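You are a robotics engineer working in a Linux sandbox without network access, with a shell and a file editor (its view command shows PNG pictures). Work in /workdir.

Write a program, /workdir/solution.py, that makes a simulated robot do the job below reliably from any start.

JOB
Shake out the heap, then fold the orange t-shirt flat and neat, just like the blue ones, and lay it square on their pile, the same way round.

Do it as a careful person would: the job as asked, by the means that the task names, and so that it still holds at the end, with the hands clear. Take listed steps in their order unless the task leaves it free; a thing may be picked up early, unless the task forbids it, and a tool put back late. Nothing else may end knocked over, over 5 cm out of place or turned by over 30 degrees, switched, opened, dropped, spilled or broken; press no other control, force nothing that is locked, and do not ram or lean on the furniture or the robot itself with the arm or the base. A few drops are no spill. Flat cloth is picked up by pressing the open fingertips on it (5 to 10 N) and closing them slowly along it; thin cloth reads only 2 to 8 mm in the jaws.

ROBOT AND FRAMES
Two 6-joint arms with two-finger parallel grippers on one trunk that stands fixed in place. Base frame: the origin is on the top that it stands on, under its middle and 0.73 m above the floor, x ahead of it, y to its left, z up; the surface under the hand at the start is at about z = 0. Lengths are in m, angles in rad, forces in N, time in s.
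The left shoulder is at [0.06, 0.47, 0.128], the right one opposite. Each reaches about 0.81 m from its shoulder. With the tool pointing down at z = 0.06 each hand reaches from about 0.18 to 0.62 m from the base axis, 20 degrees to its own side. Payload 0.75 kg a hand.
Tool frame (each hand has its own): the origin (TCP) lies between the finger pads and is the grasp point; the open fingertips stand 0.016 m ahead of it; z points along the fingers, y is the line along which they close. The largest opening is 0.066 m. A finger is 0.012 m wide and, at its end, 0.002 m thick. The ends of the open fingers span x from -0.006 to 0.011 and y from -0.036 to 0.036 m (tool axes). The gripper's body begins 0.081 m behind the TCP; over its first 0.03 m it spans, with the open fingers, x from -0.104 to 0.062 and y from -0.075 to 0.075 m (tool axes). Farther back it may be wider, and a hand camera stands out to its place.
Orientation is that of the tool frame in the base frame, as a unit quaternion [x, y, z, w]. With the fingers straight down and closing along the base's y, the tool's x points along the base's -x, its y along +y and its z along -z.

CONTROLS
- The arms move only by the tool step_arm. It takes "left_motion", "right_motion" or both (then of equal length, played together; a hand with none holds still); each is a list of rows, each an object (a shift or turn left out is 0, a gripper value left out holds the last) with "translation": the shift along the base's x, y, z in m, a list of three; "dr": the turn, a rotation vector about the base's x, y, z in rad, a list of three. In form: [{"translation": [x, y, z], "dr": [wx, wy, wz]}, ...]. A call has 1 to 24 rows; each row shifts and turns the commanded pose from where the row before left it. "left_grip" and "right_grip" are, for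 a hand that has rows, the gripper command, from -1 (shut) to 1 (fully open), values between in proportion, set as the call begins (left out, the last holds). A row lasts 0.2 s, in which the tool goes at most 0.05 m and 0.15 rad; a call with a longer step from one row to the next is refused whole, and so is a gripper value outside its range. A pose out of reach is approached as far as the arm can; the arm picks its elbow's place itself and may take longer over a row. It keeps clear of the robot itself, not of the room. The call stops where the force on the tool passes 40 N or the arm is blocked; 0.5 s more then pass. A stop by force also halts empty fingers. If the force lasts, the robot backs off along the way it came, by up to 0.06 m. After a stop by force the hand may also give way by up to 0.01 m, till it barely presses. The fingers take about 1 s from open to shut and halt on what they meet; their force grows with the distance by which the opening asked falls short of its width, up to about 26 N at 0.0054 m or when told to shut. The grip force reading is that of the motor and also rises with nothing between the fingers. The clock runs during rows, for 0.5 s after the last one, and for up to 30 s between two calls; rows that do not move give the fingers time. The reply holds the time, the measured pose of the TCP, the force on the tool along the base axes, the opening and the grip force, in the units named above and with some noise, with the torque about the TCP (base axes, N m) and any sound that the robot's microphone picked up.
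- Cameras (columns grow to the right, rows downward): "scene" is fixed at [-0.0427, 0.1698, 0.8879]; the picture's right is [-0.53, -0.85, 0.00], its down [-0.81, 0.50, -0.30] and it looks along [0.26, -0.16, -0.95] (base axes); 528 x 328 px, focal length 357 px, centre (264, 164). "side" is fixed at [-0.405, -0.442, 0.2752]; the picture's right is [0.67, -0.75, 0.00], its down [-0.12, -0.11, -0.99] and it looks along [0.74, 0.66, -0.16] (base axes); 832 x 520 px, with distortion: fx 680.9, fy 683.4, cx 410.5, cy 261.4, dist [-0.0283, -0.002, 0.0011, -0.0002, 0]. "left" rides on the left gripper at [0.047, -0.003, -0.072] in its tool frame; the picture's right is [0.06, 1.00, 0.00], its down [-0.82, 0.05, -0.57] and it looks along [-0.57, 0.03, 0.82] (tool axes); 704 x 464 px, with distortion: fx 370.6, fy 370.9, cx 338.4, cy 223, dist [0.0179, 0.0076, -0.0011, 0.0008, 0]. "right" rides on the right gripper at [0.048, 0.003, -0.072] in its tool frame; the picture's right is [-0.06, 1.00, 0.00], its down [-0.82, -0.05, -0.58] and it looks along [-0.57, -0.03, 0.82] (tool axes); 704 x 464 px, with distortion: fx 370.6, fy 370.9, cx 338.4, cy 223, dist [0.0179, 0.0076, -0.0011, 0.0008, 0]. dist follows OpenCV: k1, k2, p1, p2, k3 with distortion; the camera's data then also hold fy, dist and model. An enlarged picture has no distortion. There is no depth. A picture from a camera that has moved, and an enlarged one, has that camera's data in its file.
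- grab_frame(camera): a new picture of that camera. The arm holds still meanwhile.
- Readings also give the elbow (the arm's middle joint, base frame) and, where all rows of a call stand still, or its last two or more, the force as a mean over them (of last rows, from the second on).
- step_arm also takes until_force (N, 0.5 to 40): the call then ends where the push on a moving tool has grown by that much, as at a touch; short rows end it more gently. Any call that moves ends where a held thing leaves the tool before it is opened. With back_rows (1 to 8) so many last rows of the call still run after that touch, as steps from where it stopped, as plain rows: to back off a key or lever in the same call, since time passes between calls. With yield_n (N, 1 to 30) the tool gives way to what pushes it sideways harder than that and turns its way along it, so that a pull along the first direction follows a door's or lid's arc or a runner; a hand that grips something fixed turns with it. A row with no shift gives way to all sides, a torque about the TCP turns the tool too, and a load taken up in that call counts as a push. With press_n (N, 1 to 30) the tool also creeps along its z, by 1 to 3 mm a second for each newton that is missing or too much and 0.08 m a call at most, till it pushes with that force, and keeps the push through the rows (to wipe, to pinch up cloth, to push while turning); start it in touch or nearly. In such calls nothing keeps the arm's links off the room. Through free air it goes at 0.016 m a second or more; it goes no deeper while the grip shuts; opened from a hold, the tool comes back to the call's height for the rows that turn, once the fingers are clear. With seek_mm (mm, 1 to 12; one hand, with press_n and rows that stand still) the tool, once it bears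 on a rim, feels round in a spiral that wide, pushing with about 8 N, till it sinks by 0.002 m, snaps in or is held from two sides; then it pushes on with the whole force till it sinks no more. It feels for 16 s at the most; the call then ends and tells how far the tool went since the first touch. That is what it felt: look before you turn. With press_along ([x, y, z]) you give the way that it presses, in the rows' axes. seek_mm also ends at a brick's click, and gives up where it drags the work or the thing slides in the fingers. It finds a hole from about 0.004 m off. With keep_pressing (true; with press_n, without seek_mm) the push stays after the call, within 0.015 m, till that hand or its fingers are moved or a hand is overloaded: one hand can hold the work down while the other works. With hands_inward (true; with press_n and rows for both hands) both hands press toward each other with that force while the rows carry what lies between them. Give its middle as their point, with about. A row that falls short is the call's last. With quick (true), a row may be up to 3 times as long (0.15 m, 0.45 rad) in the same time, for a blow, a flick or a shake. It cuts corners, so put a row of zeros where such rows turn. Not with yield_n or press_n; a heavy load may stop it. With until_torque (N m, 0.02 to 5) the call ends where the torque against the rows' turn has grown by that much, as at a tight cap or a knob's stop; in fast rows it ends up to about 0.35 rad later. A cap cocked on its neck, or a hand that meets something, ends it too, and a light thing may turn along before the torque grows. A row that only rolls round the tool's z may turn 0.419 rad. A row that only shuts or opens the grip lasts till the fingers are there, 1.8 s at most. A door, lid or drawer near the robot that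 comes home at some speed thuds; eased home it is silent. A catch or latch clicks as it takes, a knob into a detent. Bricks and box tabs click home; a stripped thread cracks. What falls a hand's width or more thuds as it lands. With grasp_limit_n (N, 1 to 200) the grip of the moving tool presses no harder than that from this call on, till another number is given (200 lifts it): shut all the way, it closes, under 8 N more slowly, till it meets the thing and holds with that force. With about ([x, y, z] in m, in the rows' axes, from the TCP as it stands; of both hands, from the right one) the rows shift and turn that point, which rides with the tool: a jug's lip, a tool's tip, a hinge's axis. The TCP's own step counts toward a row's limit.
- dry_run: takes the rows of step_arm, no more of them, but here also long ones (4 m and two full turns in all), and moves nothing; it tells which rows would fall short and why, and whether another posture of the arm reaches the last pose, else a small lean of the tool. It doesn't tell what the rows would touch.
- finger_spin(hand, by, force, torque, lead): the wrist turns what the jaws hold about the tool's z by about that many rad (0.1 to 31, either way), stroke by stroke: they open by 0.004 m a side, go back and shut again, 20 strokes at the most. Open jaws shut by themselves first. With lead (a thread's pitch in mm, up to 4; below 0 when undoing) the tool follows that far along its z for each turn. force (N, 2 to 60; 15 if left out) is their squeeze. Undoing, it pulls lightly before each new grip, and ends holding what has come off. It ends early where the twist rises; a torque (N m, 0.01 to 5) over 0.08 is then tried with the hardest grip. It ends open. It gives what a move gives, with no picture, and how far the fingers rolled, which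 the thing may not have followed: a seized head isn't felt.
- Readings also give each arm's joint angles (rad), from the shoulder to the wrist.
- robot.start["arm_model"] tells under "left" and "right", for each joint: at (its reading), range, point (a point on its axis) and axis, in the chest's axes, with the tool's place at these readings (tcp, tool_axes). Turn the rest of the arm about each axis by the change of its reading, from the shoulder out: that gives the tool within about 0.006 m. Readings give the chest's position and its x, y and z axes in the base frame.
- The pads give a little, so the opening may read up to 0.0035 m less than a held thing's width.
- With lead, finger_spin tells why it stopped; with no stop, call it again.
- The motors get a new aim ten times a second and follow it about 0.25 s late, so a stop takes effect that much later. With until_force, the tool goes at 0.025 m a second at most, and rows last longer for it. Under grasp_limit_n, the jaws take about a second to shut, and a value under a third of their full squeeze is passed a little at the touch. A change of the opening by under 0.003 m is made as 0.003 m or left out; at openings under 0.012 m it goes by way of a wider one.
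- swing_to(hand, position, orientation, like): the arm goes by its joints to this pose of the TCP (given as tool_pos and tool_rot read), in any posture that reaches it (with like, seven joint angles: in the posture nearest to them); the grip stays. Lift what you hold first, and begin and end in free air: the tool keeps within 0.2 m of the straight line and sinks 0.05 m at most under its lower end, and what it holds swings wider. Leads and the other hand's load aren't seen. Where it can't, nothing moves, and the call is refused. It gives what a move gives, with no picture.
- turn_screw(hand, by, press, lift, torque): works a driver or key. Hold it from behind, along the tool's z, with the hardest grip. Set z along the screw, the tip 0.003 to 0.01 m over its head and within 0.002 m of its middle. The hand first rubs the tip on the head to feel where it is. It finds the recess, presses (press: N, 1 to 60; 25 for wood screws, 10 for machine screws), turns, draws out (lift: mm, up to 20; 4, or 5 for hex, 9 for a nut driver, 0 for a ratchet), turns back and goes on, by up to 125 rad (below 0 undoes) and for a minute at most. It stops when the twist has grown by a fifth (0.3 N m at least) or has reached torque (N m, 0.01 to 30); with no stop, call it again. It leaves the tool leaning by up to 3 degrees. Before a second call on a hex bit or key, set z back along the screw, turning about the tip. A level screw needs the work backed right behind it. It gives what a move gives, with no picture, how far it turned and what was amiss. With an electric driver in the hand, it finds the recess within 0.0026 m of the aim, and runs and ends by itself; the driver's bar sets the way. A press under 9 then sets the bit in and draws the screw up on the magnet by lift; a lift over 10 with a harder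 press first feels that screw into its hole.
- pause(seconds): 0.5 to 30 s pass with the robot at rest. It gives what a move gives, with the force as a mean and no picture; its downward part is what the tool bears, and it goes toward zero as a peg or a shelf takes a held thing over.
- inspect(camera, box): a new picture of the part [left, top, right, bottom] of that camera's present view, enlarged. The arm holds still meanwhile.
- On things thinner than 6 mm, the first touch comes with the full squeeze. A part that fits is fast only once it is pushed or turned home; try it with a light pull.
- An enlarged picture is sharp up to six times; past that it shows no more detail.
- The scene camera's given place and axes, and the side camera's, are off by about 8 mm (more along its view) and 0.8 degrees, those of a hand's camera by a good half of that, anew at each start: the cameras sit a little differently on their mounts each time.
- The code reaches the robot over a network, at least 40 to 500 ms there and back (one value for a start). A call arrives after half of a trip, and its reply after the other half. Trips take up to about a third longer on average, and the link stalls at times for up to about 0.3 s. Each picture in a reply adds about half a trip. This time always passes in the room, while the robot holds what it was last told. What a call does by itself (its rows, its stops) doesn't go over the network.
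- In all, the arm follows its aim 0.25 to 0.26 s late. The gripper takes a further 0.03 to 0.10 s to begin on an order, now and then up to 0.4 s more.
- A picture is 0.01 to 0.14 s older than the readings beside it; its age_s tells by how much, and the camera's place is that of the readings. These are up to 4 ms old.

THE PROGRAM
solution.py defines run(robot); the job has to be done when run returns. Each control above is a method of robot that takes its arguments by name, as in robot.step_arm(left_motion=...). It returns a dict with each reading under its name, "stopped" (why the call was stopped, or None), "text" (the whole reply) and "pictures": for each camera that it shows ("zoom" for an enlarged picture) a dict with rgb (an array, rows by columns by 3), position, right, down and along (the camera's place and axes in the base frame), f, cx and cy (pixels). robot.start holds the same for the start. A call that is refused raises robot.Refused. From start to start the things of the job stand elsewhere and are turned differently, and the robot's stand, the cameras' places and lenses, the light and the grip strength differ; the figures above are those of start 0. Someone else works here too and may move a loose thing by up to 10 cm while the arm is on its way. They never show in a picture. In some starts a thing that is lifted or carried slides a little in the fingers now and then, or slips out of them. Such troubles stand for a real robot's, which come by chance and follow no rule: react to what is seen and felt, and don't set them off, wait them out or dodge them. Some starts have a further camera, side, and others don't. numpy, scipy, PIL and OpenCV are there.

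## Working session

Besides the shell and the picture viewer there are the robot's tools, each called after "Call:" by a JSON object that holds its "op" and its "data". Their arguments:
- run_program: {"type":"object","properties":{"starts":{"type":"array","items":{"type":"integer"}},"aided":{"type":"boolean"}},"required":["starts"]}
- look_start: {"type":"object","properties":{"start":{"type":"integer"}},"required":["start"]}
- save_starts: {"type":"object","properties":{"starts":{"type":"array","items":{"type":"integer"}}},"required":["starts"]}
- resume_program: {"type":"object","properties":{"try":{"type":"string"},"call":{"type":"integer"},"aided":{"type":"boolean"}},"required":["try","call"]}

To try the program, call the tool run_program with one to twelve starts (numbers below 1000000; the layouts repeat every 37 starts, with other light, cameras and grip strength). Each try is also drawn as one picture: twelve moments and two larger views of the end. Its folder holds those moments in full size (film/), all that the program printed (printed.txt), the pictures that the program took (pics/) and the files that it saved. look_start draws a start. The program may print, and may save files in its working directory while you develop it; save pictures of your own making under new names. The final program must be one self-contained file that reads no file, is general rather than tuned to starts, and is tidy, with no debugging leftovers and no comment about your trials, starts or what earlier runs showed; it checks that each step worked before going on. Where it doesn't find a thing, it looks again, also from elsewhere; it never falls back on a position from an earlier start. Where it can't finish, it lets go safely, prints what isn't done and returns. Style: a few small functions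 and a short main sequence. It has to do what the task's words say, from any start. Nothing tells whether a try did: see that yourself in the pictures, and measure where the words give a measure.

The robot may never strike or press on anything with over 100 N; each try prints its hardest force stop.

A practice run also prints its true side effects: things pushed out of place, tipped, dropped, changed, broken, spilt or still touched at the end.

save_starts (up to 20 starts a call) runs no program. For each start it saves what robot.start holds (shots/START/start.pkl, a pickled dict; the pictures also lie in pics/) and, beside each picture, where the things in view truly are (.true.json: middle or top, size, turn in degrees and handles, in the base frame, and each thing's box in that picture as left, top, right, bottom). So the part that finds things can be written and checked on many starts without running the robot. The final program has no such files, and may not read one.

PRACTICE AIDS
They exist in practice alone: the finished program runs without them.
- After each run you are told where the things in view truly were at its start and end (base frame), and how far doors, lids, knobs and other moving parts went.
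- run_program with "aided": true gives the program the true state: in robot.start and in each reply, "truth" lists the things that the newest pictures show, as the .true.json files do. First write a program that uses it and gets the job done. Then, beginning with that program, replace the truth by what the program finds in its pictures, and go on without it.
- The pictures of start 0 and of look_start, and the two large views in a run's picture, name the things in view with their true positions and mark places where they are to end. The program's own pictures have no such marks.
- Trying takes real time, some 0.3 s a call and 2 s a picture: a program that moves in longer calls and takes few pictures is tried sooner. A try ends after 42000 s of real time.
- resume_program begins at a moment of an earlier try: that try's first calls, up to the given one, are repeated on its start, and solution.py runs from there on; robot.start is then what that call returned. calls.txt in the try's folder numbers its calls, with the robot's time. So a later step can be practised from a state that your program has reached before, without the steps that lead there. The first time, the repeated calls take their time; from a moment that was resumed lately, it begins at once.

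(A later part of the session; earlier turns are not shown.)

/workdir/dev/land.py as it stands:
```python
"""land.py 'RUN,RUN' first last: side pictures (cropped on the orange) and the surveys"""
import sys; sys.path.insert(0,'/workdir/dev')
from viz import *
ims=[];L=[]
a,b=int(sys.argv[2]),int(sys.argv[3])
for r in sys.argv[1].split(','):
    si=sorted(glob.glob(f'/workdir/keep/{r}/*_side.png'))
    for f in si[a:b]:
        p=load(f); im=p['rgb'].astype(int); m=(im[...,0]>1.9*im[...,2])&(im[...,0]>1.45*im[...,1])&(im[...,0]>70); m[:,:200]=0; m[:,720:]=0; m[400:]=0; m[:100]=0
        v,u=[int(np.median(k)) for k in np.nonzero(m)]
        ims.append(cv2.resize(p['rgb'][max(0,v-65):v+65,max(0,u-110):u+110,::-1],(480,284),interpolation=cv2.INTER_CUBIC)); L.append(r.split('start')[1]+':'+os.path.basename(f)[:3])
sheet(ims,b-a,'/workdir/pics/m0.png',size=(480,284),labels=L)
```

```bash
cd /workdir; sed -n 760,1100p dev/job.py; cat dev/batch.py
```

```text
    site = fold = None
    for tolerance in np.linspace(1, 1.7, 14):
        hem_hand, fit, rumpled = take_side(arms, table, site, fold)
        if not hem_hand:
            site = fold = None
            shake_out(arms, table)
        elif fold and rumpled < 1.3 * tolerance and abs(fit[4] - HALF_WIDTH) < 0.015 * tolerance:
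            fold_side(arms, table, site_of(fit), 1, HALF_WIDTH + 0.6 * (HALF_WIDTH - fit[4]))
            return site_of(fit)
        else:
            site, ready = lay_sideways(arms, table, table.sites[hem_hand], tolerance)
            fold = HALF_WIDTH if ready else None
            if ready:
                fold_side(arms, table, site, -1, HALF_WIDTH)
            else:
                put_down(arms)
    raise Setback("the shirt would not lie flat")


def slide(arms, hand, site, goal, b=0.0):
    """Press the open fingers on the shirt's middle line, b from the site's middle, and slide it to the goal."""
    turn = goal.angle - site.angle
    spot = site.point(0, b), -SIDE[hand] - turn / 2
    arms.hover({hand: spot}, FULL_GAP)
    arms.touch({hand: spot}, 0.004)
    arms.press({hand: [arms.pose(hand, goal.point(0, b), arms.aim[hand][2], spot[1] + turn)]}, step=0.02)
    arms.let_go([hand], FULL_GAP)


def squared(cloth, site):
    """The site of the smallest rectangle round the cloth, and that rectangle's size."""
    middle, _, degrees = cv2.minAreaRect(GRID[cloth].astype(np.float32))
    site = Site(np.array(middle), np.unwrap([site.angle, np.radians(degrees)], period=np.pi / 2)[1], site.hem_hand)
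    return site, np.ptp(site.local(GRID[cloth]), axis=0) + CELL


def corner(cloth, site, side, end, inside):
    """The spot, in the site's axes, that lies so far inside one side and one end of the cloth."""
    a, b = (site.local(GRID[cloth]) * (side, end)).T
    line = np.percentile(a[abs(np.percentile(b, 97) - 0.03 - b) < 0.015], 98) + 0.004 - inside[0]
    return np.array([line, np.percentile(b[abs(line - a) < 0.008], 99) + 0.002 - inside[1]]) * (side, end)


def edge_grip(hand, across, inward, pitch):
    """The tilt of a hand on an edge that runs along across from the right hand: inward along it, and by pitch to its left."""
    return turned(np.array([-SIDE[hand] * inward, pitch]), across)


def fold_in_half(arms, table, site):
    """Slide the hem to where both hands reach it, draw the shirt back by it, and lay it on the shoulders."""
    far, near = site.hem_hand, OTHER[site.hem_hand]
    goal = Site((0.21, -0.135 * SIDE[far]) - arms.offset[near], 0.0, far)
    slide(arms, near, site, goal, -0.13)
    cloth, _ = table.look()
    site, size = squared(cloth, goal)
    note("strip", site.middle.round(3), round(site.angle, 3), size.round(3), "fill", round(area(cloth) / size.prod(), 2))
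    require(0.19 < size[0] < 0.24 and size[1] > 0.45, "the sides are not folded in neatly")
    across, sides, inward = site.angle + np.pi * (far == "right"), {near: -1, far: 1}, {near: 0.1, far: 0.45}
    holds = {h: corner(cloth, site, side, 1, (0.024, 0.018)) for h, side in sides.items()}
    spots = {h: (site.point(*q), site.angle, edge_grip(h, across, inward[h], -0.12)) for h, q in holds.items()}
    require(arms.take(spots, cloth, 0.045, 0.0015), "the hem could not be picked up")
    starts = np.array([site.local(arms.tip(h)[:2]) for h in sides])

    def lead(way):
        paths = {h: [arms.pose(h, site.point(*q[i]), z, site.angle, edge_grip(h, across, inward[h], pitch)) for q, z, pitch in way]
                 for i, h in enumerate(sides)}
        arms.carry(paths, step=0.045)
        arms.settle({h: path[-1] for h, path in paths.items()})
    lead([(starts + (0, 0.03), 0.04, 0), (starts + (0, 0.18), 0.06, -0.2)])
    starts += (0, 0.18)
    shoulder = corner(table.look()[0], site, 1, -1, (0.028, 0.058))
    way = shoulder - holds[far] - (0, 0.18)
    note("way", way.round(3))
    way = np.clip(way, (-0.05, -0.44), (0.05, -0.33))
    ends = starts[1] + way + turned(starts - starts[1], direction(way) + np.pi / 2)
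    lead([(starts + part * (ends - starts), z, pitch) for part, z, pitch in ((0.2, 0.15, 0), (0.5, 0.17, 0.2), (0.78, 0.135, 0.5), (0.95, 0.07, 0.6), (1, 0.022, 0.6))])
    arms.let_go(brush=site.point(0, -0.035) - site.middle)
    return site


def side_grip(hand, middle, across, turn, grip=(0, 0)):
    """The pose of a hand that has one side of the folded shirt between its fingers, the shirt turned over by turn.

    The fingertips are at grip (outward, toward the fold) from middle."""
    inward, to_fold = at(-SIDE[hand] * heading(across), 0), at(np.cos(turn) * heading(across + np.pi / 2), -np.sin(turn))
    tip, (c, s) = middle - grip[0] * inward + grip[1] * to_fold, heading(SKEW[hand])
    tilt = np.array(within_reach(tip - SHOULDER[hand], None, (c * inward + s * to_fold)[:2])[1:])
    yaw = direction(tilted(-tilt).apply(SIDE[hand] * (c * to_fold - s * inward)))
    return np.array([*tip, np.unwrap([across + SIDE[hand] * (np.pi / 2 - turn), yaw])[1], *tilt])


def drop_from(arms, hand, cloth, view, site, planned):
    """The length of the folded shirt from the fingertip that lies on it to its fold."""
    tip, ahead = arms.tip(hand)[:2], heading(direction(arms.aim[hand][4:]))
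    finger = GRID[grown(grown(cloth, 0.03), -0.034) & ~cloth & view.any(2) & (norm(GRID - tip, axis=2) < 0.045)]
    if len(finger) < 10:
        return planned
    seen = site.local(finger[np.argsort(finger @ ahead)[-10:]].mean(0))
    a, b = site.local(GRID[cloth]).T
    fold = np.percentile(b[np.argsort(abs(a - 0.7 * seen[0]))[:1500]], 99) + CELL
    note("finger", hand, seen.round(3), site.local(tip).round(3), round(fold, 3), "drop", round(fold - seen[1], 3), round(planned, 3))
    return np.clip(fold - seen[1], planned - 0.03, planned + 0.03)


def take_shoulders(arms, table, site):
    """Slip a finger under each side of the folded shirt, just short of its hem. Returns its length and each hand's drop."""
    for _ in range(3):
        cloth, _ = table.look()
        site, size = squared(cloth, site)
        note("packet", site.middle.round(3), round(site.angle, 3), size.round(3), "fill", round(area(cloth) / size.prod(), 2))
        require(all(abs(size - (0.22, 0.255)) < 0.03), "the shirt is not folded to the size of the others")
        across, spots = site.angle % np.pi, {}
        b = np.clip(2 * size[1] - 0.45, 0.056, 0.09) - size[1] / 2
        row = GRID[cloth & (abs(site.local(GRID)[..., 1] - b) < 0.01)]
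        for h in HANDS:
            edge = row[np.argmax(SIDE[h] * row @ heading(across))]
            xy = site.point(site.local(edge)[0], b) + SIDE[h] * 0.012 * heading(across)
            _, _, _, yaw, *tilt = side_grip(h, at(xy, 0.02), across, 0)
            spots[h] = xy, yaw, tilt
        if arms.scoop(spots, {h: -SIDE[h] * 0.052 * heading(across) for h in HANDS}):
            cloth, view = table.look()
            return size[1], {h: drop_from(arms, h, cloth, view, site, size[1] / 2 - b) for h in HANDS}
        for h in sorted(HANDS, key=arms.holds):
            arms.slip_out(h, 0.03)
    raise Setback("the folded shirt could not be picked up")


def turn_collar_away(arms, table, site, pile):
    """Slide the folded shirt round to where each hand gets at one side, the left one clear of the pile."""
    middles = np.linspace((0.245, -0.04), (0.19, -0.18), 15)
    middle = middles[np.argmin(np.maximum(pile.local(middles + (0.14, 0.23))[:, 0], -0.16))]
    hand = OTHER[site.hem_hand]
    goal = Site(middle - arms.offset[hand], 1.78 - np.pi * (site.hem_hand == "right"), site.hem_hand)
    for _ in range(3):
        site, _ = squared(table.look()[0], site)
        if abs(site.angle - goal.angle) < 0.14:
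            break
        slide(arms, hand, site, goal)
        site = goal
    return site


def lay_on_pile(arms, table, site, pile):
    """Lift the shirt by its shoulders, which turns its front up, and draw it onto the pile, the fold first."""
    length, drops = take_shoulders(arms, table, turn_collar_away(arms, table, site, pile))
    arms.offset = {h: np.zeros(2) for h in HANDS}
    drop, uneven = (drops["left"] + drops["right"]) / 2, np.arcsin((drops["right"] - drops["left"]) / norm(arms.apart()))
    held, across = (arms.tip("left") + arms.tip("right"))[:2] / 2, direction(arms.apart()) - uneven
    grips = {h: (norm(arms.apart()) / 2 - 0.002) * heading(SIDE[h] * uneven) for h in HANDS}
    note("span", round(norm(arms.apart()), 3), round(drop, 3), round(uneven, 2))
    look(arms)

    def both(x, y, z, *turns):
        arm = side_grip("right", (x, y, z), *turns, grips["right"])[:3] - SHOULDER["right"]
        middle = (x, y, z) - at(arm, 0) * max(0, 1 - FARTHEST / norm(arm))
        return [side_grip(h, middle, *turns, grips[h]) for h in HANDS]

    def lead(way):
        paths = dict(zip(HANDS, zip(*(both(*w) for w in way))))
        for rest in (0, -1, -1):  # a stretched arm may cut a move short
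            with suppress(Setback):
                arms.carry({h: path[rest:] for h, path in paths.items()}, step=0.04)
                return {h: path[-1] for h, path in paths.items()}
            require(all(map(arms.holds, HANDS)), "the folded shirt slipped from the fingers")
        raise Setback("the arms did not get to the pile")

    def rising(b, z, angle, turn):
        return [*held + b * heading(across + np.pi / 2), z, angle, turn]

    def landing(ahead, up, turn):
        return [*pile.point(0, length / 2 + (ahead - 1) * drop), PILE_TOP + up * drop, pile.angle, turn]
    lead([rising(0.02, 0.1, across, 0.7), rising(0.04, 0.19, min(across, 1.7), 1.25), rising(0, 0.1 + drop, 1.45, 1.7)])
    look(arms)
    arms.settle(lead(np.linspace(rising(0, 0.1 + drop, 1.45, 1.7), landing(1.1, 1.2, 1.9), 5)[1:]))
    arms.settle(lead([landing(1.08, 0.95, 2), landing(0.6, 0.7, 2.4), landing(0.2, 0.4, 2.9), landing(0, 0.14, np.pi)]))
    look(arms)
    arms.slip_out("right", PILE_TOP + 0.038)
    *middle, angle, turn = landing(0, 0.16, np.pi)
    end = side_grip("left", middle, angle, turn, grips["left"])
    if norm(end[:2] - arms.tip("left")[:2]) > 0.01:  # the right hand did not reach all the way
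        arms.carry({"left": [moved(end, (0, 0, 0.01))]}, step=0.01)
        arms.settle({"left": end})
    arms.slip_out("left", PILE_TOP + 0.038)


def survey(arms, xy, z=PILE_TOP):
    """The left hand's view of the surroundings of xy from above, and the blue patch in it."""
    yaw = direction(xy - SHOULDER["left"][:2])
    arms.go({"left": [arms.pose("left", xy - 0.175 * heading(yaw), 0.32, yaw)]}, FULL_GAP, 0.09)
    view = top_view(arms.robot.grab_frame(camera="left")["pictures"]["left"], z)
    return largest(blue(view)), view


def rough_pile(arms):
    for angle in (-0.55, 0.1, -1.1):
        top, _ = survey(arms, SHOULDER["left"][:2] + 0.5 * heading(angle))
        if area(top) > 0.01:
            top, view = survey(arms, GRID[top].mean(0))
            if 0.03 < area(top) < 0.07:
                break
    else:
        raise Setback("the blue pile was not found")
    shade = np.log(channels(view)[2] + 1)
    top = largest(top & (shade > np.median(shade[top]) - 0.35))
    middle, _, degrees = cv2.minAreaRect(GRID[top].astype(np.float32))
    lines = ndimage.gaussian_gradient_magnitude(shade, 1.5)
    ways = [Site(np.array(middle), np.radians((degrees + turn + 135) % 360 - 135), "right") for turn in (0, 90, 180, 270)]
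    scores = [lines[norm(GRID - way.point(0, -0.055), axis=2) < 0.03].mean() for way in ways]
    note("collar", np.round(np.sort(scores) * 100, 1))
    return ways[np.argmax(scores)]


def find_pile(arms):
    """The pile, its fold taking the place of the hem: as it is seen from above, and as measured from close by."""
    kept, arms.offset["left"] = arms.offset["left"], np.zeros(2)
    seen = pile = rough_pile(arms)
    top = filled(np.array([pile.point(*q) for q in np.vstack([FOLDED, FOLDED[::-1] * (-1, 1)])]))
    corners = []
    for q, turn, z in (FOLDED[3], -0.8, 0.1), (FOLDED[3], -0.8, 0.055), (FOLDED[1], 0.3, 0.055):
        xy, yaw = pile.point(*q), pile.angle + turn
        arms.go({"left": [arms.pose("left", xy - (0.02 + 0.5 * z) * heading(yaw), PILE_TOP + up, yaw) for up in (0.13, z)]}, step=0.07)
        arms.sight("left", xy, top, blue, PILE_TOP - 0.005)
        corners.append(xy + arms.offset["left"])
    arms.go({"left": [arms.shifted("left", (0, 0, 0.06)), arms.parked("left")]}, step=0.09)
    arms.offset["left"] = kept
    pile = pile._replace(angle=pile.angle + direction((pile.local(corners[1]) - pile.local(corners[2]))[::-1]) - direction((FOLDED[3] - FOLDED[1])[::-1]))
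    pile = pile._replace(middle=pile.middle + corners[1] - pile.point(*FOLDED[3]))
    note("pile", pile.middle.round(3), round(np.degrees(pile.angle), 1), "seen", seen.middle.round(3), round(seen.angle, 3))
    return seen, pile


def check_pile(arms, pile):
    """Make sure from above that the shirt lies front up and square on the pile."""
    uncovered, view = survey(arms, pile.middle, PILE_TOP + 0.02)
    arms.go({"left": [arms.parked("left")]}, step=0.09)
    cloth = largest(orange(view))
    require(area(cloth) > 0.03, "the shirt does not cover the pile")
    site, size = squared(cloth, pile)
    edges = abs(pile.local(site.middle)) + abs(size - PILE_SIZE) / 2
    note("result", pile.local(site.middle).round(3), round(site.angle - pile.angle, 3), size.round(3), "fill", round(area(cloth) / size.prod(), 2), "blue", round(area(uncovered), 4), shows_print(view, cloth))


def look(arms): pass


def start_over(arms):
    """Bring what the hands still hold to the middle of the table, and let go."""
    for holding in (False, True):
        hands = [h for h in HANDS if arms.holds(h) == holding]
        with suppress(Setback):
            if hands and holding:
                arms.go({h: [arms.shifted(h, (0, 0, max(0, 0.3 - arms.aim[h][2])))] + [arms.pose(h, (0.22, 0.1 * SIDE[h]), z) for z in (0.4, 0.12)] for h in hands})
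        with suppress(Setback):
            if hands:
                arms.let_go(hands)


def main(robot):
    arms = Arms(robot)
    arms.go({h: [arms.pose(h, (0.3, 0.52 * SIDE[h]), 0.24)] for h in HANDS})
    table = Table(arms)
    for _ in range(12):
        try:
            site = fold_in_half(arms, table, spread_and_fold_sides(arms, table))
            seen, pile = find_pile(arms)
            lay_on_pile(arms, table, site, pile)
            check_pile(arms, seen)
            return
        except Setback as e:
            note("SETBACK", e)
            start_over(arms)
import sys, traceback; sys.path.insert(0,'/workdir/dev')
import job
from job import *
from spy import Spy
def run(robot):
    robot=Spy(robot,limit=370); job.note=robot.note
    job.look=lambda a:[robot.grab_frame(camera=c) for c in("side","scene") if c in robot.start["pictures"]]
    half,lay=job.fold_in_half,job.lay_sideways
    rng=np.random.default_rng(int(robot.start['left_tool_pos'][0]*1e4)); todo=[(k,s) for k in (0,0.02,0.04) for s in (0.05,0.15,0.25)]; rng.shuffle(todo)
    def half2(*a): robot.limit=490; return half(*a)
    def lay2(arms,table,site,tol):
        holds=np.array([site.point(0.02-a,b) for a,b in HOLDS])
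        ends={h:holds.mean(0)+0.345/norm(holds[0]-holds[1])*(p-holds.mean(0)) for (h,_),p in zip(site.holds(),holds)}
        robot.note('APART',round(norm(arms.apart()),3))
        if 0.32<norm(arms.apart())<0.375 and robot.last['time_s']<200:
            while todo:
                k,s=todo.pop()
                job.shake_and_lay(arms,ends,site.point(0.265,-0.128),site.angle-s*SIDE[site.hem_hand],k)
                job.as_laid(arms,table,site,f'{s}/{k}/0')
                for i,(a,b) in enumerate(((0.0,0.05),(0.01,-0.075))):
                    try: arms.carry({h:[arms.shifted(h,at(site.point(a,b)-site.middle,0)) ] for h in HANDS},step=0.025)
                    except Setback as e: robot.note('drag',e)
                    job.as_laid(arms,table,site,f'{s}/{k}/{i+1}')
            arms.carry({h:[arms.pose(h,ends[h],0.05,site.yaw(h),lean_back(ends[h]))] for h in HANDS})
        return lay(arms,table,site,tol)
    job.fold_in_half,job.lay_sideways=half2,lay2
    try: job.main(robot); job.look(None)
    except Exception: robot.note('EXC',traceback.format_exc()[-400:])
```

```bash
cd /workdir; python3 dev/rel.py '043*'; python3 dev/judge.py '043*'; python3 dev/land.py 043_start3,043_start11,043_start43,043_start49,043_start59 1 5; cat dev/spy.py; ls runs/043_start3 keep/043_start3 | head -50
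```

```text
043_start0
043_start10
043_start11
   139 c [0.9 3.4] [[-10, -7], [10, -8], [12, 12], [-8, 14]] top 0.102 [[10.5, -5.9, 9.0], [-10.3, -3.2, 7.9]]
   140 c [1.  3.1] [[-10, -7], [9, -9], [12, 12], [-8, 14]] top 0.096 [[10.3, -6.4, 7.6], [-9.9, -3.6, 8.4]]
   141 c [0.9 3. ] [[-10, -7], [9, -9], [12, 12], [-8, 14]] top 0.094 [[10.2, -6.5, 7.8], [-10.2, -3.5, 7.0]]
   146 c [1.  2.8] [[-10, -7], [9, -9], [12, 12], [-8, 14]] top 0.108 [[-10.0, -3.6, 10.3]]
   147 c [0.9 2.9] [[-11, -7], [9, -9], [12, 12], [-8, 14]] top 0.101 [[-10.3, -3.4, 8.2]]
   148 c [0.9 2.6] [[-10, -7], [9, -9], [12, 12], [-9, 13]] top 0.123 [[-10.0, -3.5, 11.9]]
   149 c [0.8 2.7] [[-11, -7], [9, -9], [12, 12], [-8, 13]] top 0.101 [[-10.3, -3.4, 8.0]]
   153 c [0.9 2.6] [[-10, -8], [9, -9], [12, 12], [-8, 13]] top 0.112 [[10.3, -6.5, 10.0]]
   154 c [0.9 2.6] [[-10, -8], [10, -9], [12, 12], [-8, 13]] top 0.097 [[14.4, -10.1, 11.8]]
   result [0.013 0.013] 0.131 [0.236 0.237] fill 0.79 blue 0.0048 False
043_start21
043_start26
043_start3
   234 c [0.5 2.8] [[-11, -6], [6, -10], [13, 11], [-7, 15]] top 0.096 [[8.0, -6.5, 7.7], [-10.8, -5.4, 7.9]]
   235 c [0.6 2.5] [[-11, -6], [7, -10], [13, 11], [-7, 15]] top 0.106 [[8.6, -6.6, 8.7], [-10.8, -5.6, 8.4]]
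   240 c [0.4 2.3] [[-11, -6], [7, -10], [13, 11], [-7, 14]] top 0.114 [[-10.7, -5.6, 10.9]]
   241 c [0.4 2.3] [[-11, -6], [7, -10], [13, 11], [-7, 14]] top 0.106 [[-10.7, -5.6, 9.9]]
   242 c [0.4 2.1] [[-11, -7], [7, -10], [13, 11], [-7, 14]] top 0.107 [[-15.6, -4.2, 10.7]]
   245 c [0.5 2.1] [[-11, -7], [7, -10], [13, 11], [-7, 14]] top 0.118 [[8.8, -6.7, 9.9]]
   246 c [0.6 2. ] [[-11, -7], [8, -11], [13, 11], [-7, 14]] top 0.092 [[12.9, -10.1, 13.2]]
   result [0.004 0.014] 0.245 [0.219 0.256] fill 0.82 blue 0.0033 False
043_start39
043_start43
   200 c [-0.2  4.7] [[-11, -5], [7, -6], [9, 15], [-10, 14]] top 0.101 [[8.5, -2.5, 9.0], [-9.5, -1.2, 8.0]]
   201 c [0.  4.2] [[-11, -6], [7, -7], [9, 14], [-9, 13]] top 0.098 [[8.5, -3.3, 7.8], [-9.3, -1.5, 8.1]]
   206 c [0.1 4. ] [[-11, -6], [7, -7], [9, 14], [-9, 13]] top 0.109 [[-9.3, -1.8, 10.0]]
   207 c [-0.  4.] [[-11, -6], [7, -7], [9, 14], [-9, 13]] top 0.098 [[-14.4, -0.6, 10.2]]
   210 c [0.1 3.9] [[-11, -6], [7, -8], [9, 14], [-9, 13]] top 0.108 [[8.9, -3.4, 9.9]]
   211 c [0.2 3.9] [[-11, -6], [8, -8], [9, 15], [-9, 13]] top 0.097 [[13.3, -6.6, 11.8]]
   result [-0.013  0.026] -0.01 [0.251 0.257] fill 0.74 blue 0.0077 True
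043_start44
043_start49
   194 c [ 3.2 -0.4] [[-5, -12], [11, -11], [14, 8], [-5, 11]] top 0.101 [[11.3, -9.5, 8.0], [-6.4, -7.2, 8.7]]
   195 c [ 3.2 -0.6] [[-5, -12], [11, -11], [14, 8], [-5, 11]] top 0.102 [[11.2, -9.3, 8.0], [-6.3, -7.7, 8.8]]
   200 c [ 3.1 -0.6] [[-5, -12], [8, -13], [14, 8], [-5, 11]] top 0.107 [[-6.4, -7.8, 9.7]]
   201 c [ 3.3 -0.5] [[-7, -11], [11, -11], [14, 9], [-5, 11]] top 0.107 [[-11.6, -6.6, 9.0]]
   203 c [ 3.6 -0.6] [[-7, -11], [12, -11], [14, 9], [-5, 11]] top 0.118 [[11.5, -8.6, 9.7]]
   204 c [ 3.6 -0.7] [[-7, -11], [12, -13], [14, 9], [-5, 11]] top 0.091 [[16.0, -11.5, 13.0]]
   result [ 0.026 -0.01 ] 0.209 [0.191 0.232] fill 0.84 blue 0.0078 True
043_start5
043_start59
   258 c [-1.4  0.9] [[-12, -8], [6, -10], [10, 10], [-9, 13]] top 0.097 [[5.8, -8.2, 8.0], [-10.5, -7.4, 8.1]]
   259 c [-1.4  0.4] [[-12, -9], [7, -11], [10, 9], [-9, 12]] top 0.096 [[6.1, -8.5, 8.4], [-10.5, -7.9, 8.5]]
   263 c [-1.3  0.4] [[-12, -9], [7, -11], [10, 9], [-9, 12]] top 0.099 [[-10.5, -8.0, 9.6]]
   264 c [-1.2 -0.8] [[-11, -12], [7, -11], [9, 8], [-9, 11]] top 0.097 [[-15.6, -6.7, 8.6]]
   266 c [-1.1 -0.8] [[-11, -12], [8, -11], [9, 9], [-9, 11]] top 0.105 [[7.0, -8.8, 9.7]]
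   267 c [-1.1 -0.9] [[-11, -12], [8, -12], [9, 9], [-9, 11]] top 0.094 [[11.4, -11.7, 12.7]]
   result [-0.008 -0.009] 0.099 [0.19  0.238] fill 0.9 blue 0.002 True
043_start11    near  -9.3 far  11.3 collar  -8.6 fold  12.6 turn   5.1 size 20.7 x 21.1 neck (-2.4, -9.2) top 0.097 | blue moved (0.0,0.0) 0
043_start3     near  -9.2 far  10.2 collar  -9.0 fold  12.4 turn  10.6 size 19.4 x 21.5 neck (-1.8, -9.3) top 0.092 | blue moved (0.0,0.0) 0
043_start43    near -10.0 far   8.4 collar  -7.1 fold  13.9 turn  -4.0 size 18.4 x 21.0 neck (-0.8, -6.4) top 0.097 | blue moved (0.0,0.0) 0
043_start49    near  -6.0 far  12.7 collar -11.9 fold   9.8 turn   5.7 size 18.8 x 21.7 neck (-1.5,-12.2) top 0.091 | blue moved (-1.2,-0.4) -7
043_start59    near -10.3 far   9.1 collar -11.6 fold   9.7 turn   4.2 size 19.4 x 21.3 neck (-3.7,-12.4) top 0.094 | blue moved (-2.1,-1.5) 14
"""Development wrapper: logs each call to log.txt instead of printing."""
import time, json, numpy as np
class Spy:
    def __init__(s, robot, limit=1e9):
        s.limit=limit
        s.r=robot; s.start=robot.start; s.Refused=robot.Refused; s.f=open('log.txt','w',buffering=1); s.n=0; s.t0=time.time(); s.truth=None; s.last=robot.start
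        s.see(robot.start)
    def see(s,r):
        for t in r.get('truth') or []:
            if 'orange' in t['name']:
                s.truth=t; s.note('   TRUTH',json.dumps({k:t[k] for k in t if k not in('name','box')}))
            if 'blue' in t['name'] and t['centre'][2]>0.035 and (t['centre'],t['yaw'])!=s.__dict__.get('blue'):
                s.blue=t['centre'],t['yaw']; s.note('   BLUE',json.dumps(s.blue))
    def note(s,*a): print(*a,file=s.f)
    def __getattr__(s,name):
        fn=getattr(s.r,name)
        def w(**k):
            if s.last['time_s']-s.start['time_s']>s.limit and name=='step_arm': raise TimeoutError
            r=fn(**k); s.n+=1
            d={a:(len(b) if a.endswith('motion') else (round(b,2) if isinstance(b,float) else b)) for a,b in k.items() if a!='press_along'}
            m=f"{s.n} {name} {' '.join(f'{a}={b}' for a,b in d.items())} w={time.time()-s.t0:.0f}".replace('_motion','')
            if 'left_tool_pos' in r:
                s.last=r; m+=f" t={r['time_s']}"
                for h in ('left','right'):
                    if h+'_motion' in k: m+=f" {h[0].upper()}{r[h+'_tool_pos']} F{r[h+'_ft_force']} q={r[h+'_joint angles'][6]:.1f} n={r[h+'_gripper_force']:.0f} g={r[h+'_finger_gap']}"
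                x=[l for l in r['text'].split('\n') if not l.startswith(('left_','right_','chest','time_s','stops so')) and 'joints allow' not in l]
                if x: m+=' !! '+' | '.join(x)[:260]
            s.note(m); s.see(r); return r
        return w
keep/043_start3:
000_left.json
000_left.png
000_right.json
000_right.png
000_scene.json
000_scene.png
000_side.json
000_side.png
002_scene.json
002_scene.png
003_scene.json
003_scene.png
004_scene.json
004_scene.png
015_scene.json
015_scene.png
017_right.json
017_right.png
025_scene.json
025_scene.png
027_left.json
027_left.png
039_scene.json
039_scene.png
041_left.json
041_left.png
042_right.json
042_right.png
052_scene.json
052_scene.png
055_scene.json
055_scene.png
056_scene.json
056_scene.png
057_scene.json
057_scene.png
059_right.json
059_right.png
067_scene.json
067_scene.png
069_left.json
069_left.png
080_scene.json
080_scene.png
082_right.json
082_right.png
083_left.json
083_left.png
092_scene.json
```

View /workdir/pics/m0.png

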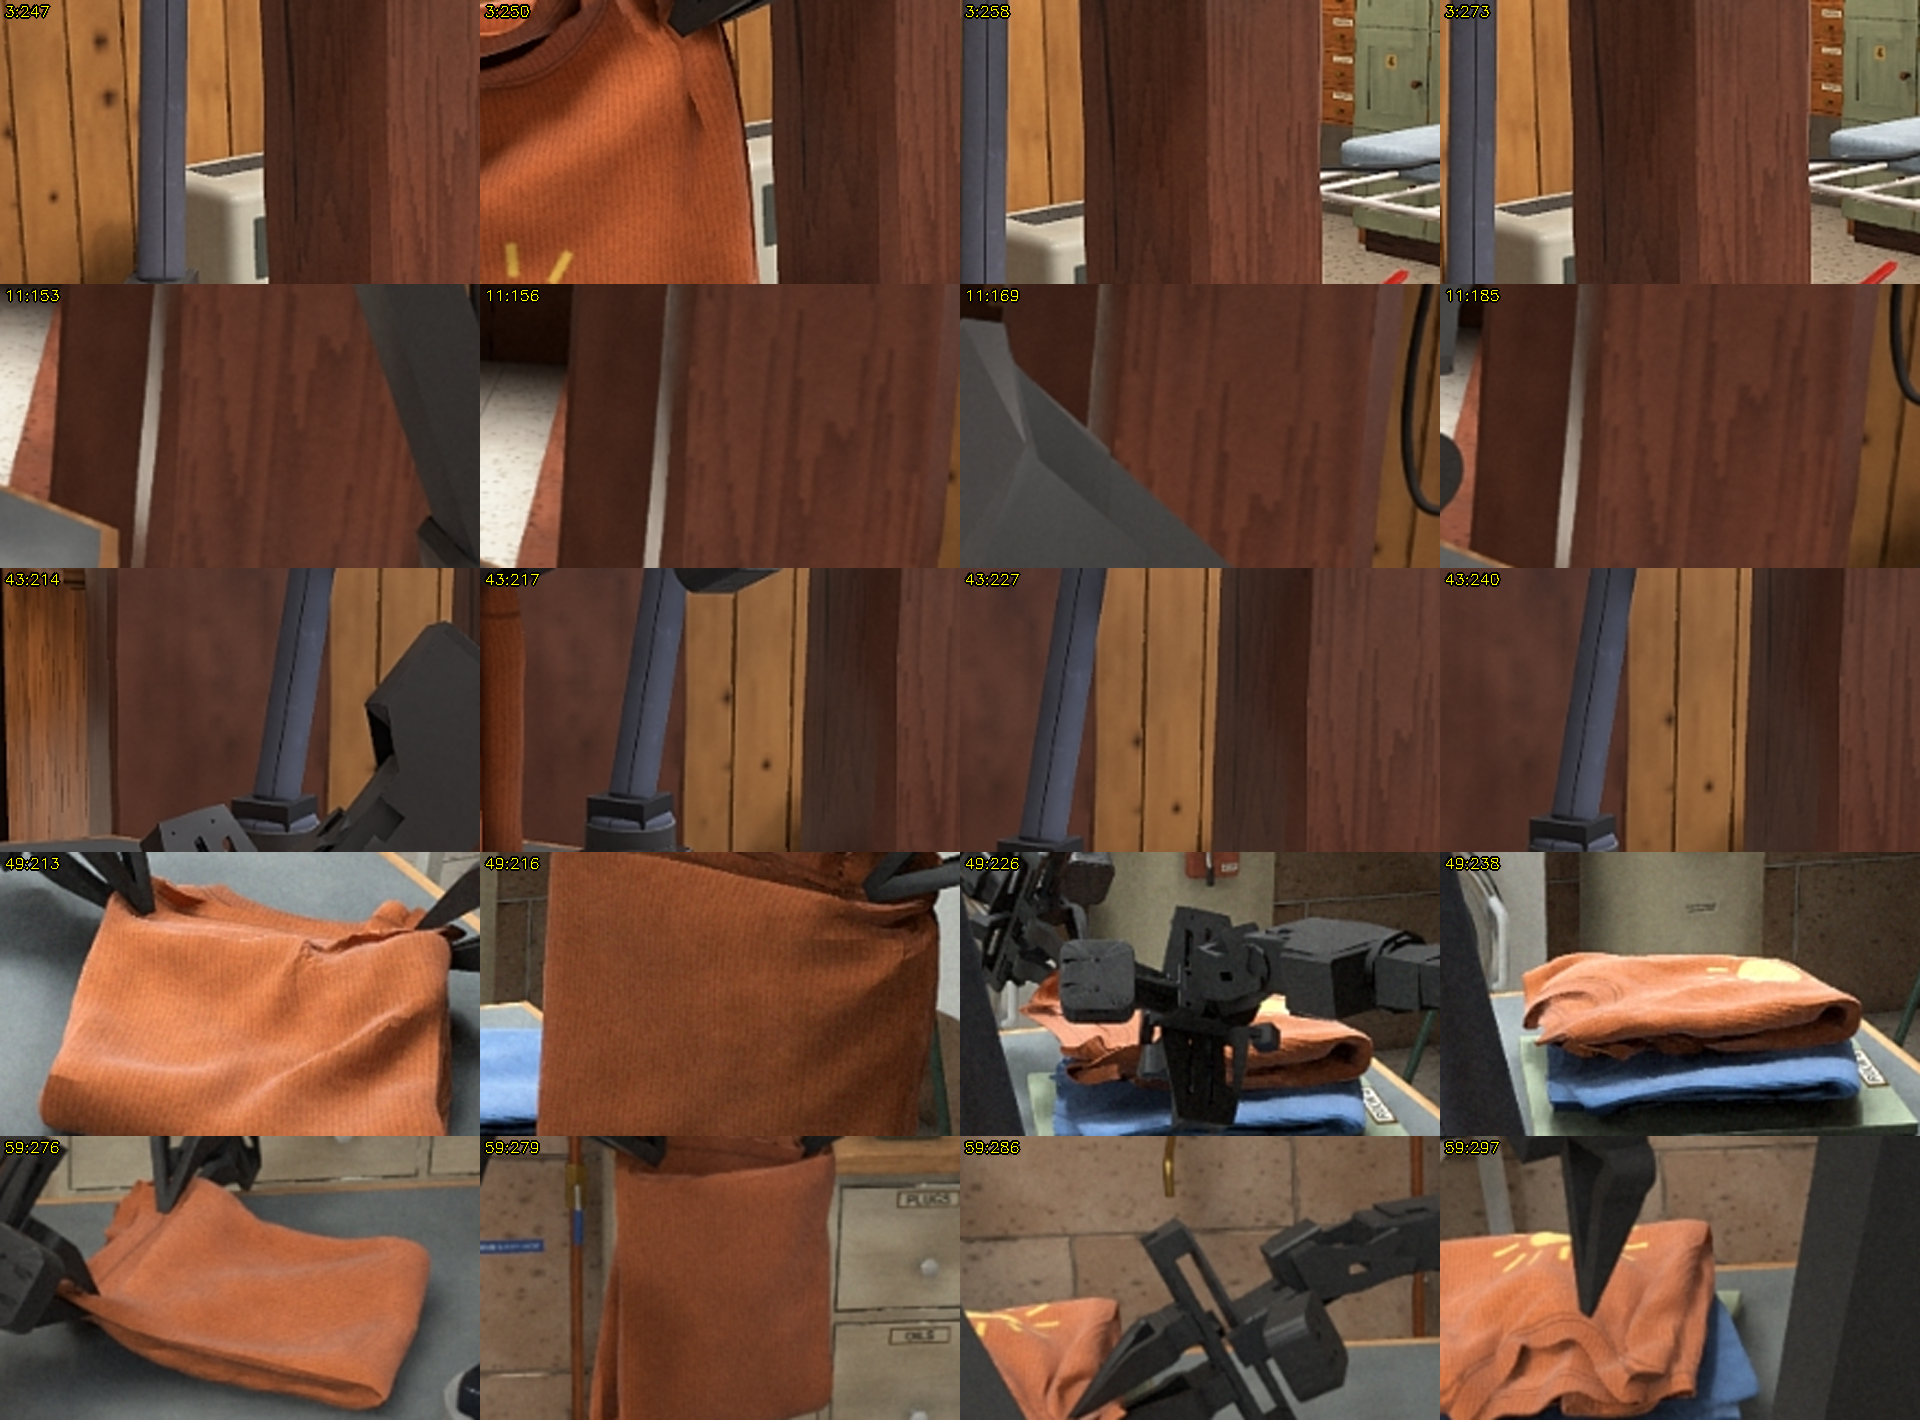

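```bash
cd /workdir; cat dev/seq.py dev/land.py dev/judge.py; python3 dev/seq.py '043_start3,043_start11,043_start43,043_start49,043_start59' left 640 3 -1
```

```text
"""seq.py RUN cams [width cols first last]: pictures in order; scene as map, side cropped"""
import sys; sys.path.insert(0,'/workdir/dev')
from viz import *
a=sys.argv+[None]*5; W=int(a[3] or 400); cols=int(a[4] or 4)
ims=[];L=[]
for r in sorted(sum([glob.glob('/workdir/keep/'+g) for g in a[1].split(',')],[])):
  for f in sorted(f for c in a[2].split(',') for f in glob.glob(f'{r}/*_{c}.png'))[int(a[5] or 0):(int(a[6]) if a[6] else None)]:
    if 'scene' in f: im=top(load(f),z=0.03,x=(0.72,0.0),y=(0.5,-0.46))
    elif 'side' in f: im=cv2.imread(f)[80:380,260:660]
    else: im=cv2.imread(f)
    ims.append(im);L.append(r.split('start')[1]+':'+os.path.basename(f)[:3])
sheet(ims,cols,'/workdir/pics/m0.png',size=(W,W*3//4),labels=L)
"""land.py 'RUN,RUN' first last: side pictures (cropped on the orange) and the surveys"""
import sys; sys.path.insert(0,'/workdir/dev')
from viz import *
ims=[];L=[]
a,b=int(sys.argv[2]),int(sys.argv[3])
for r in sys.argv[1].split(','):
    si=sorted(glob.glob(f'/workdir/keep/{r}/*_side.png'))
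    for f in si[a:b]:
        p=load(f); im=p['rgb'].astype(int); m=(im[...,0]>1.9*im[...,2])&(im[...,0]>1.45*im[...,1])&(im[...,0]>70); m[:,:200]=0; m[:,720:]=0; m[400:]=0; m[:100]=0
        v,u=[int(np.median(k)) for k in np.nonzero(m)]
        ims.append(cv2.resize(p['rgb'][max(0,v-65):v+65,max(0,u-110):u+110,::-1],(480,284),interpolation=cv2.INTER_CUBIC)); L.append(r.split('start')[1]+':'+os.path.basename(f)[:3])
sheet(ims,b-a,'/workdir/pics/m0.png',size=(480,284),labels=L)
"""judge.py 'GLOB': the orange shirt's last true rectangle against the top blue one's (cm)"""
import sys,json,glob; sys.path.insert(0,'/workdir/dev')
from job import *
P=json.load(open('/workdir/dev/piles.json'))
for r in sorted(sum([glob.glob('/workdir/runs/'+g) for g in sys.argv[1].split(',')],[])):
    n=int(r.split('start')[1])%37; x,y,yaw=P[str(n)]; pile=Site(np.array([x,y]),yaw,'right'); lines=open(r+'/log.txt').readlines()
    T=[json.loads(l.split('TRUTH')[1]) for l in lines if 'TRUTH' in l]; B=[json.loads(l.split('BLUE')[1]) for l in lines if 'BLUE' in l]
    if not T or norm(np.array(T[-1]['centre'][:2])-(x,y))>0.12: continue
    def edges(t):
        c=100*pile.local(np.array(t['corners'])[:,:2]); e=c[1]-c[0]; turn=(np.degrees(np.arctan2(-e[1],e[0]))+45)%90-45
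        a=np.sort(c[:,0]); b=np.sort(c[:,1]); return np.array([a[:2].mean(),a[2:].mean(),b[:2].mean(),b[2:].mean()]),turn
    e,turn=edges(T[-1]); k=100*pile.local(np.array(T[-1]['neck'][:2]))
    s='%-14s near %5.1f far %5.1f collar %5.1f fold %5.1f turn %5.1f size %4.1f x %4.1f neck (%4.1f,%5.1f) top %.3f'%(r.split('/')[-1],*e,turn,e[1]-e[0],e[3]-e[2],k[0]-e[:2].mean(),k[1],T[-1]['top_z'])
    if B: s+=' | blue moved (%.1f,%.1f) %.0f'%(*100*(pile.local(np.array(B[-1][0][:2]))-pile.local(np.array(B[0][0][:2]))),B[-1][1]-B[0][1])
    print(s)
```

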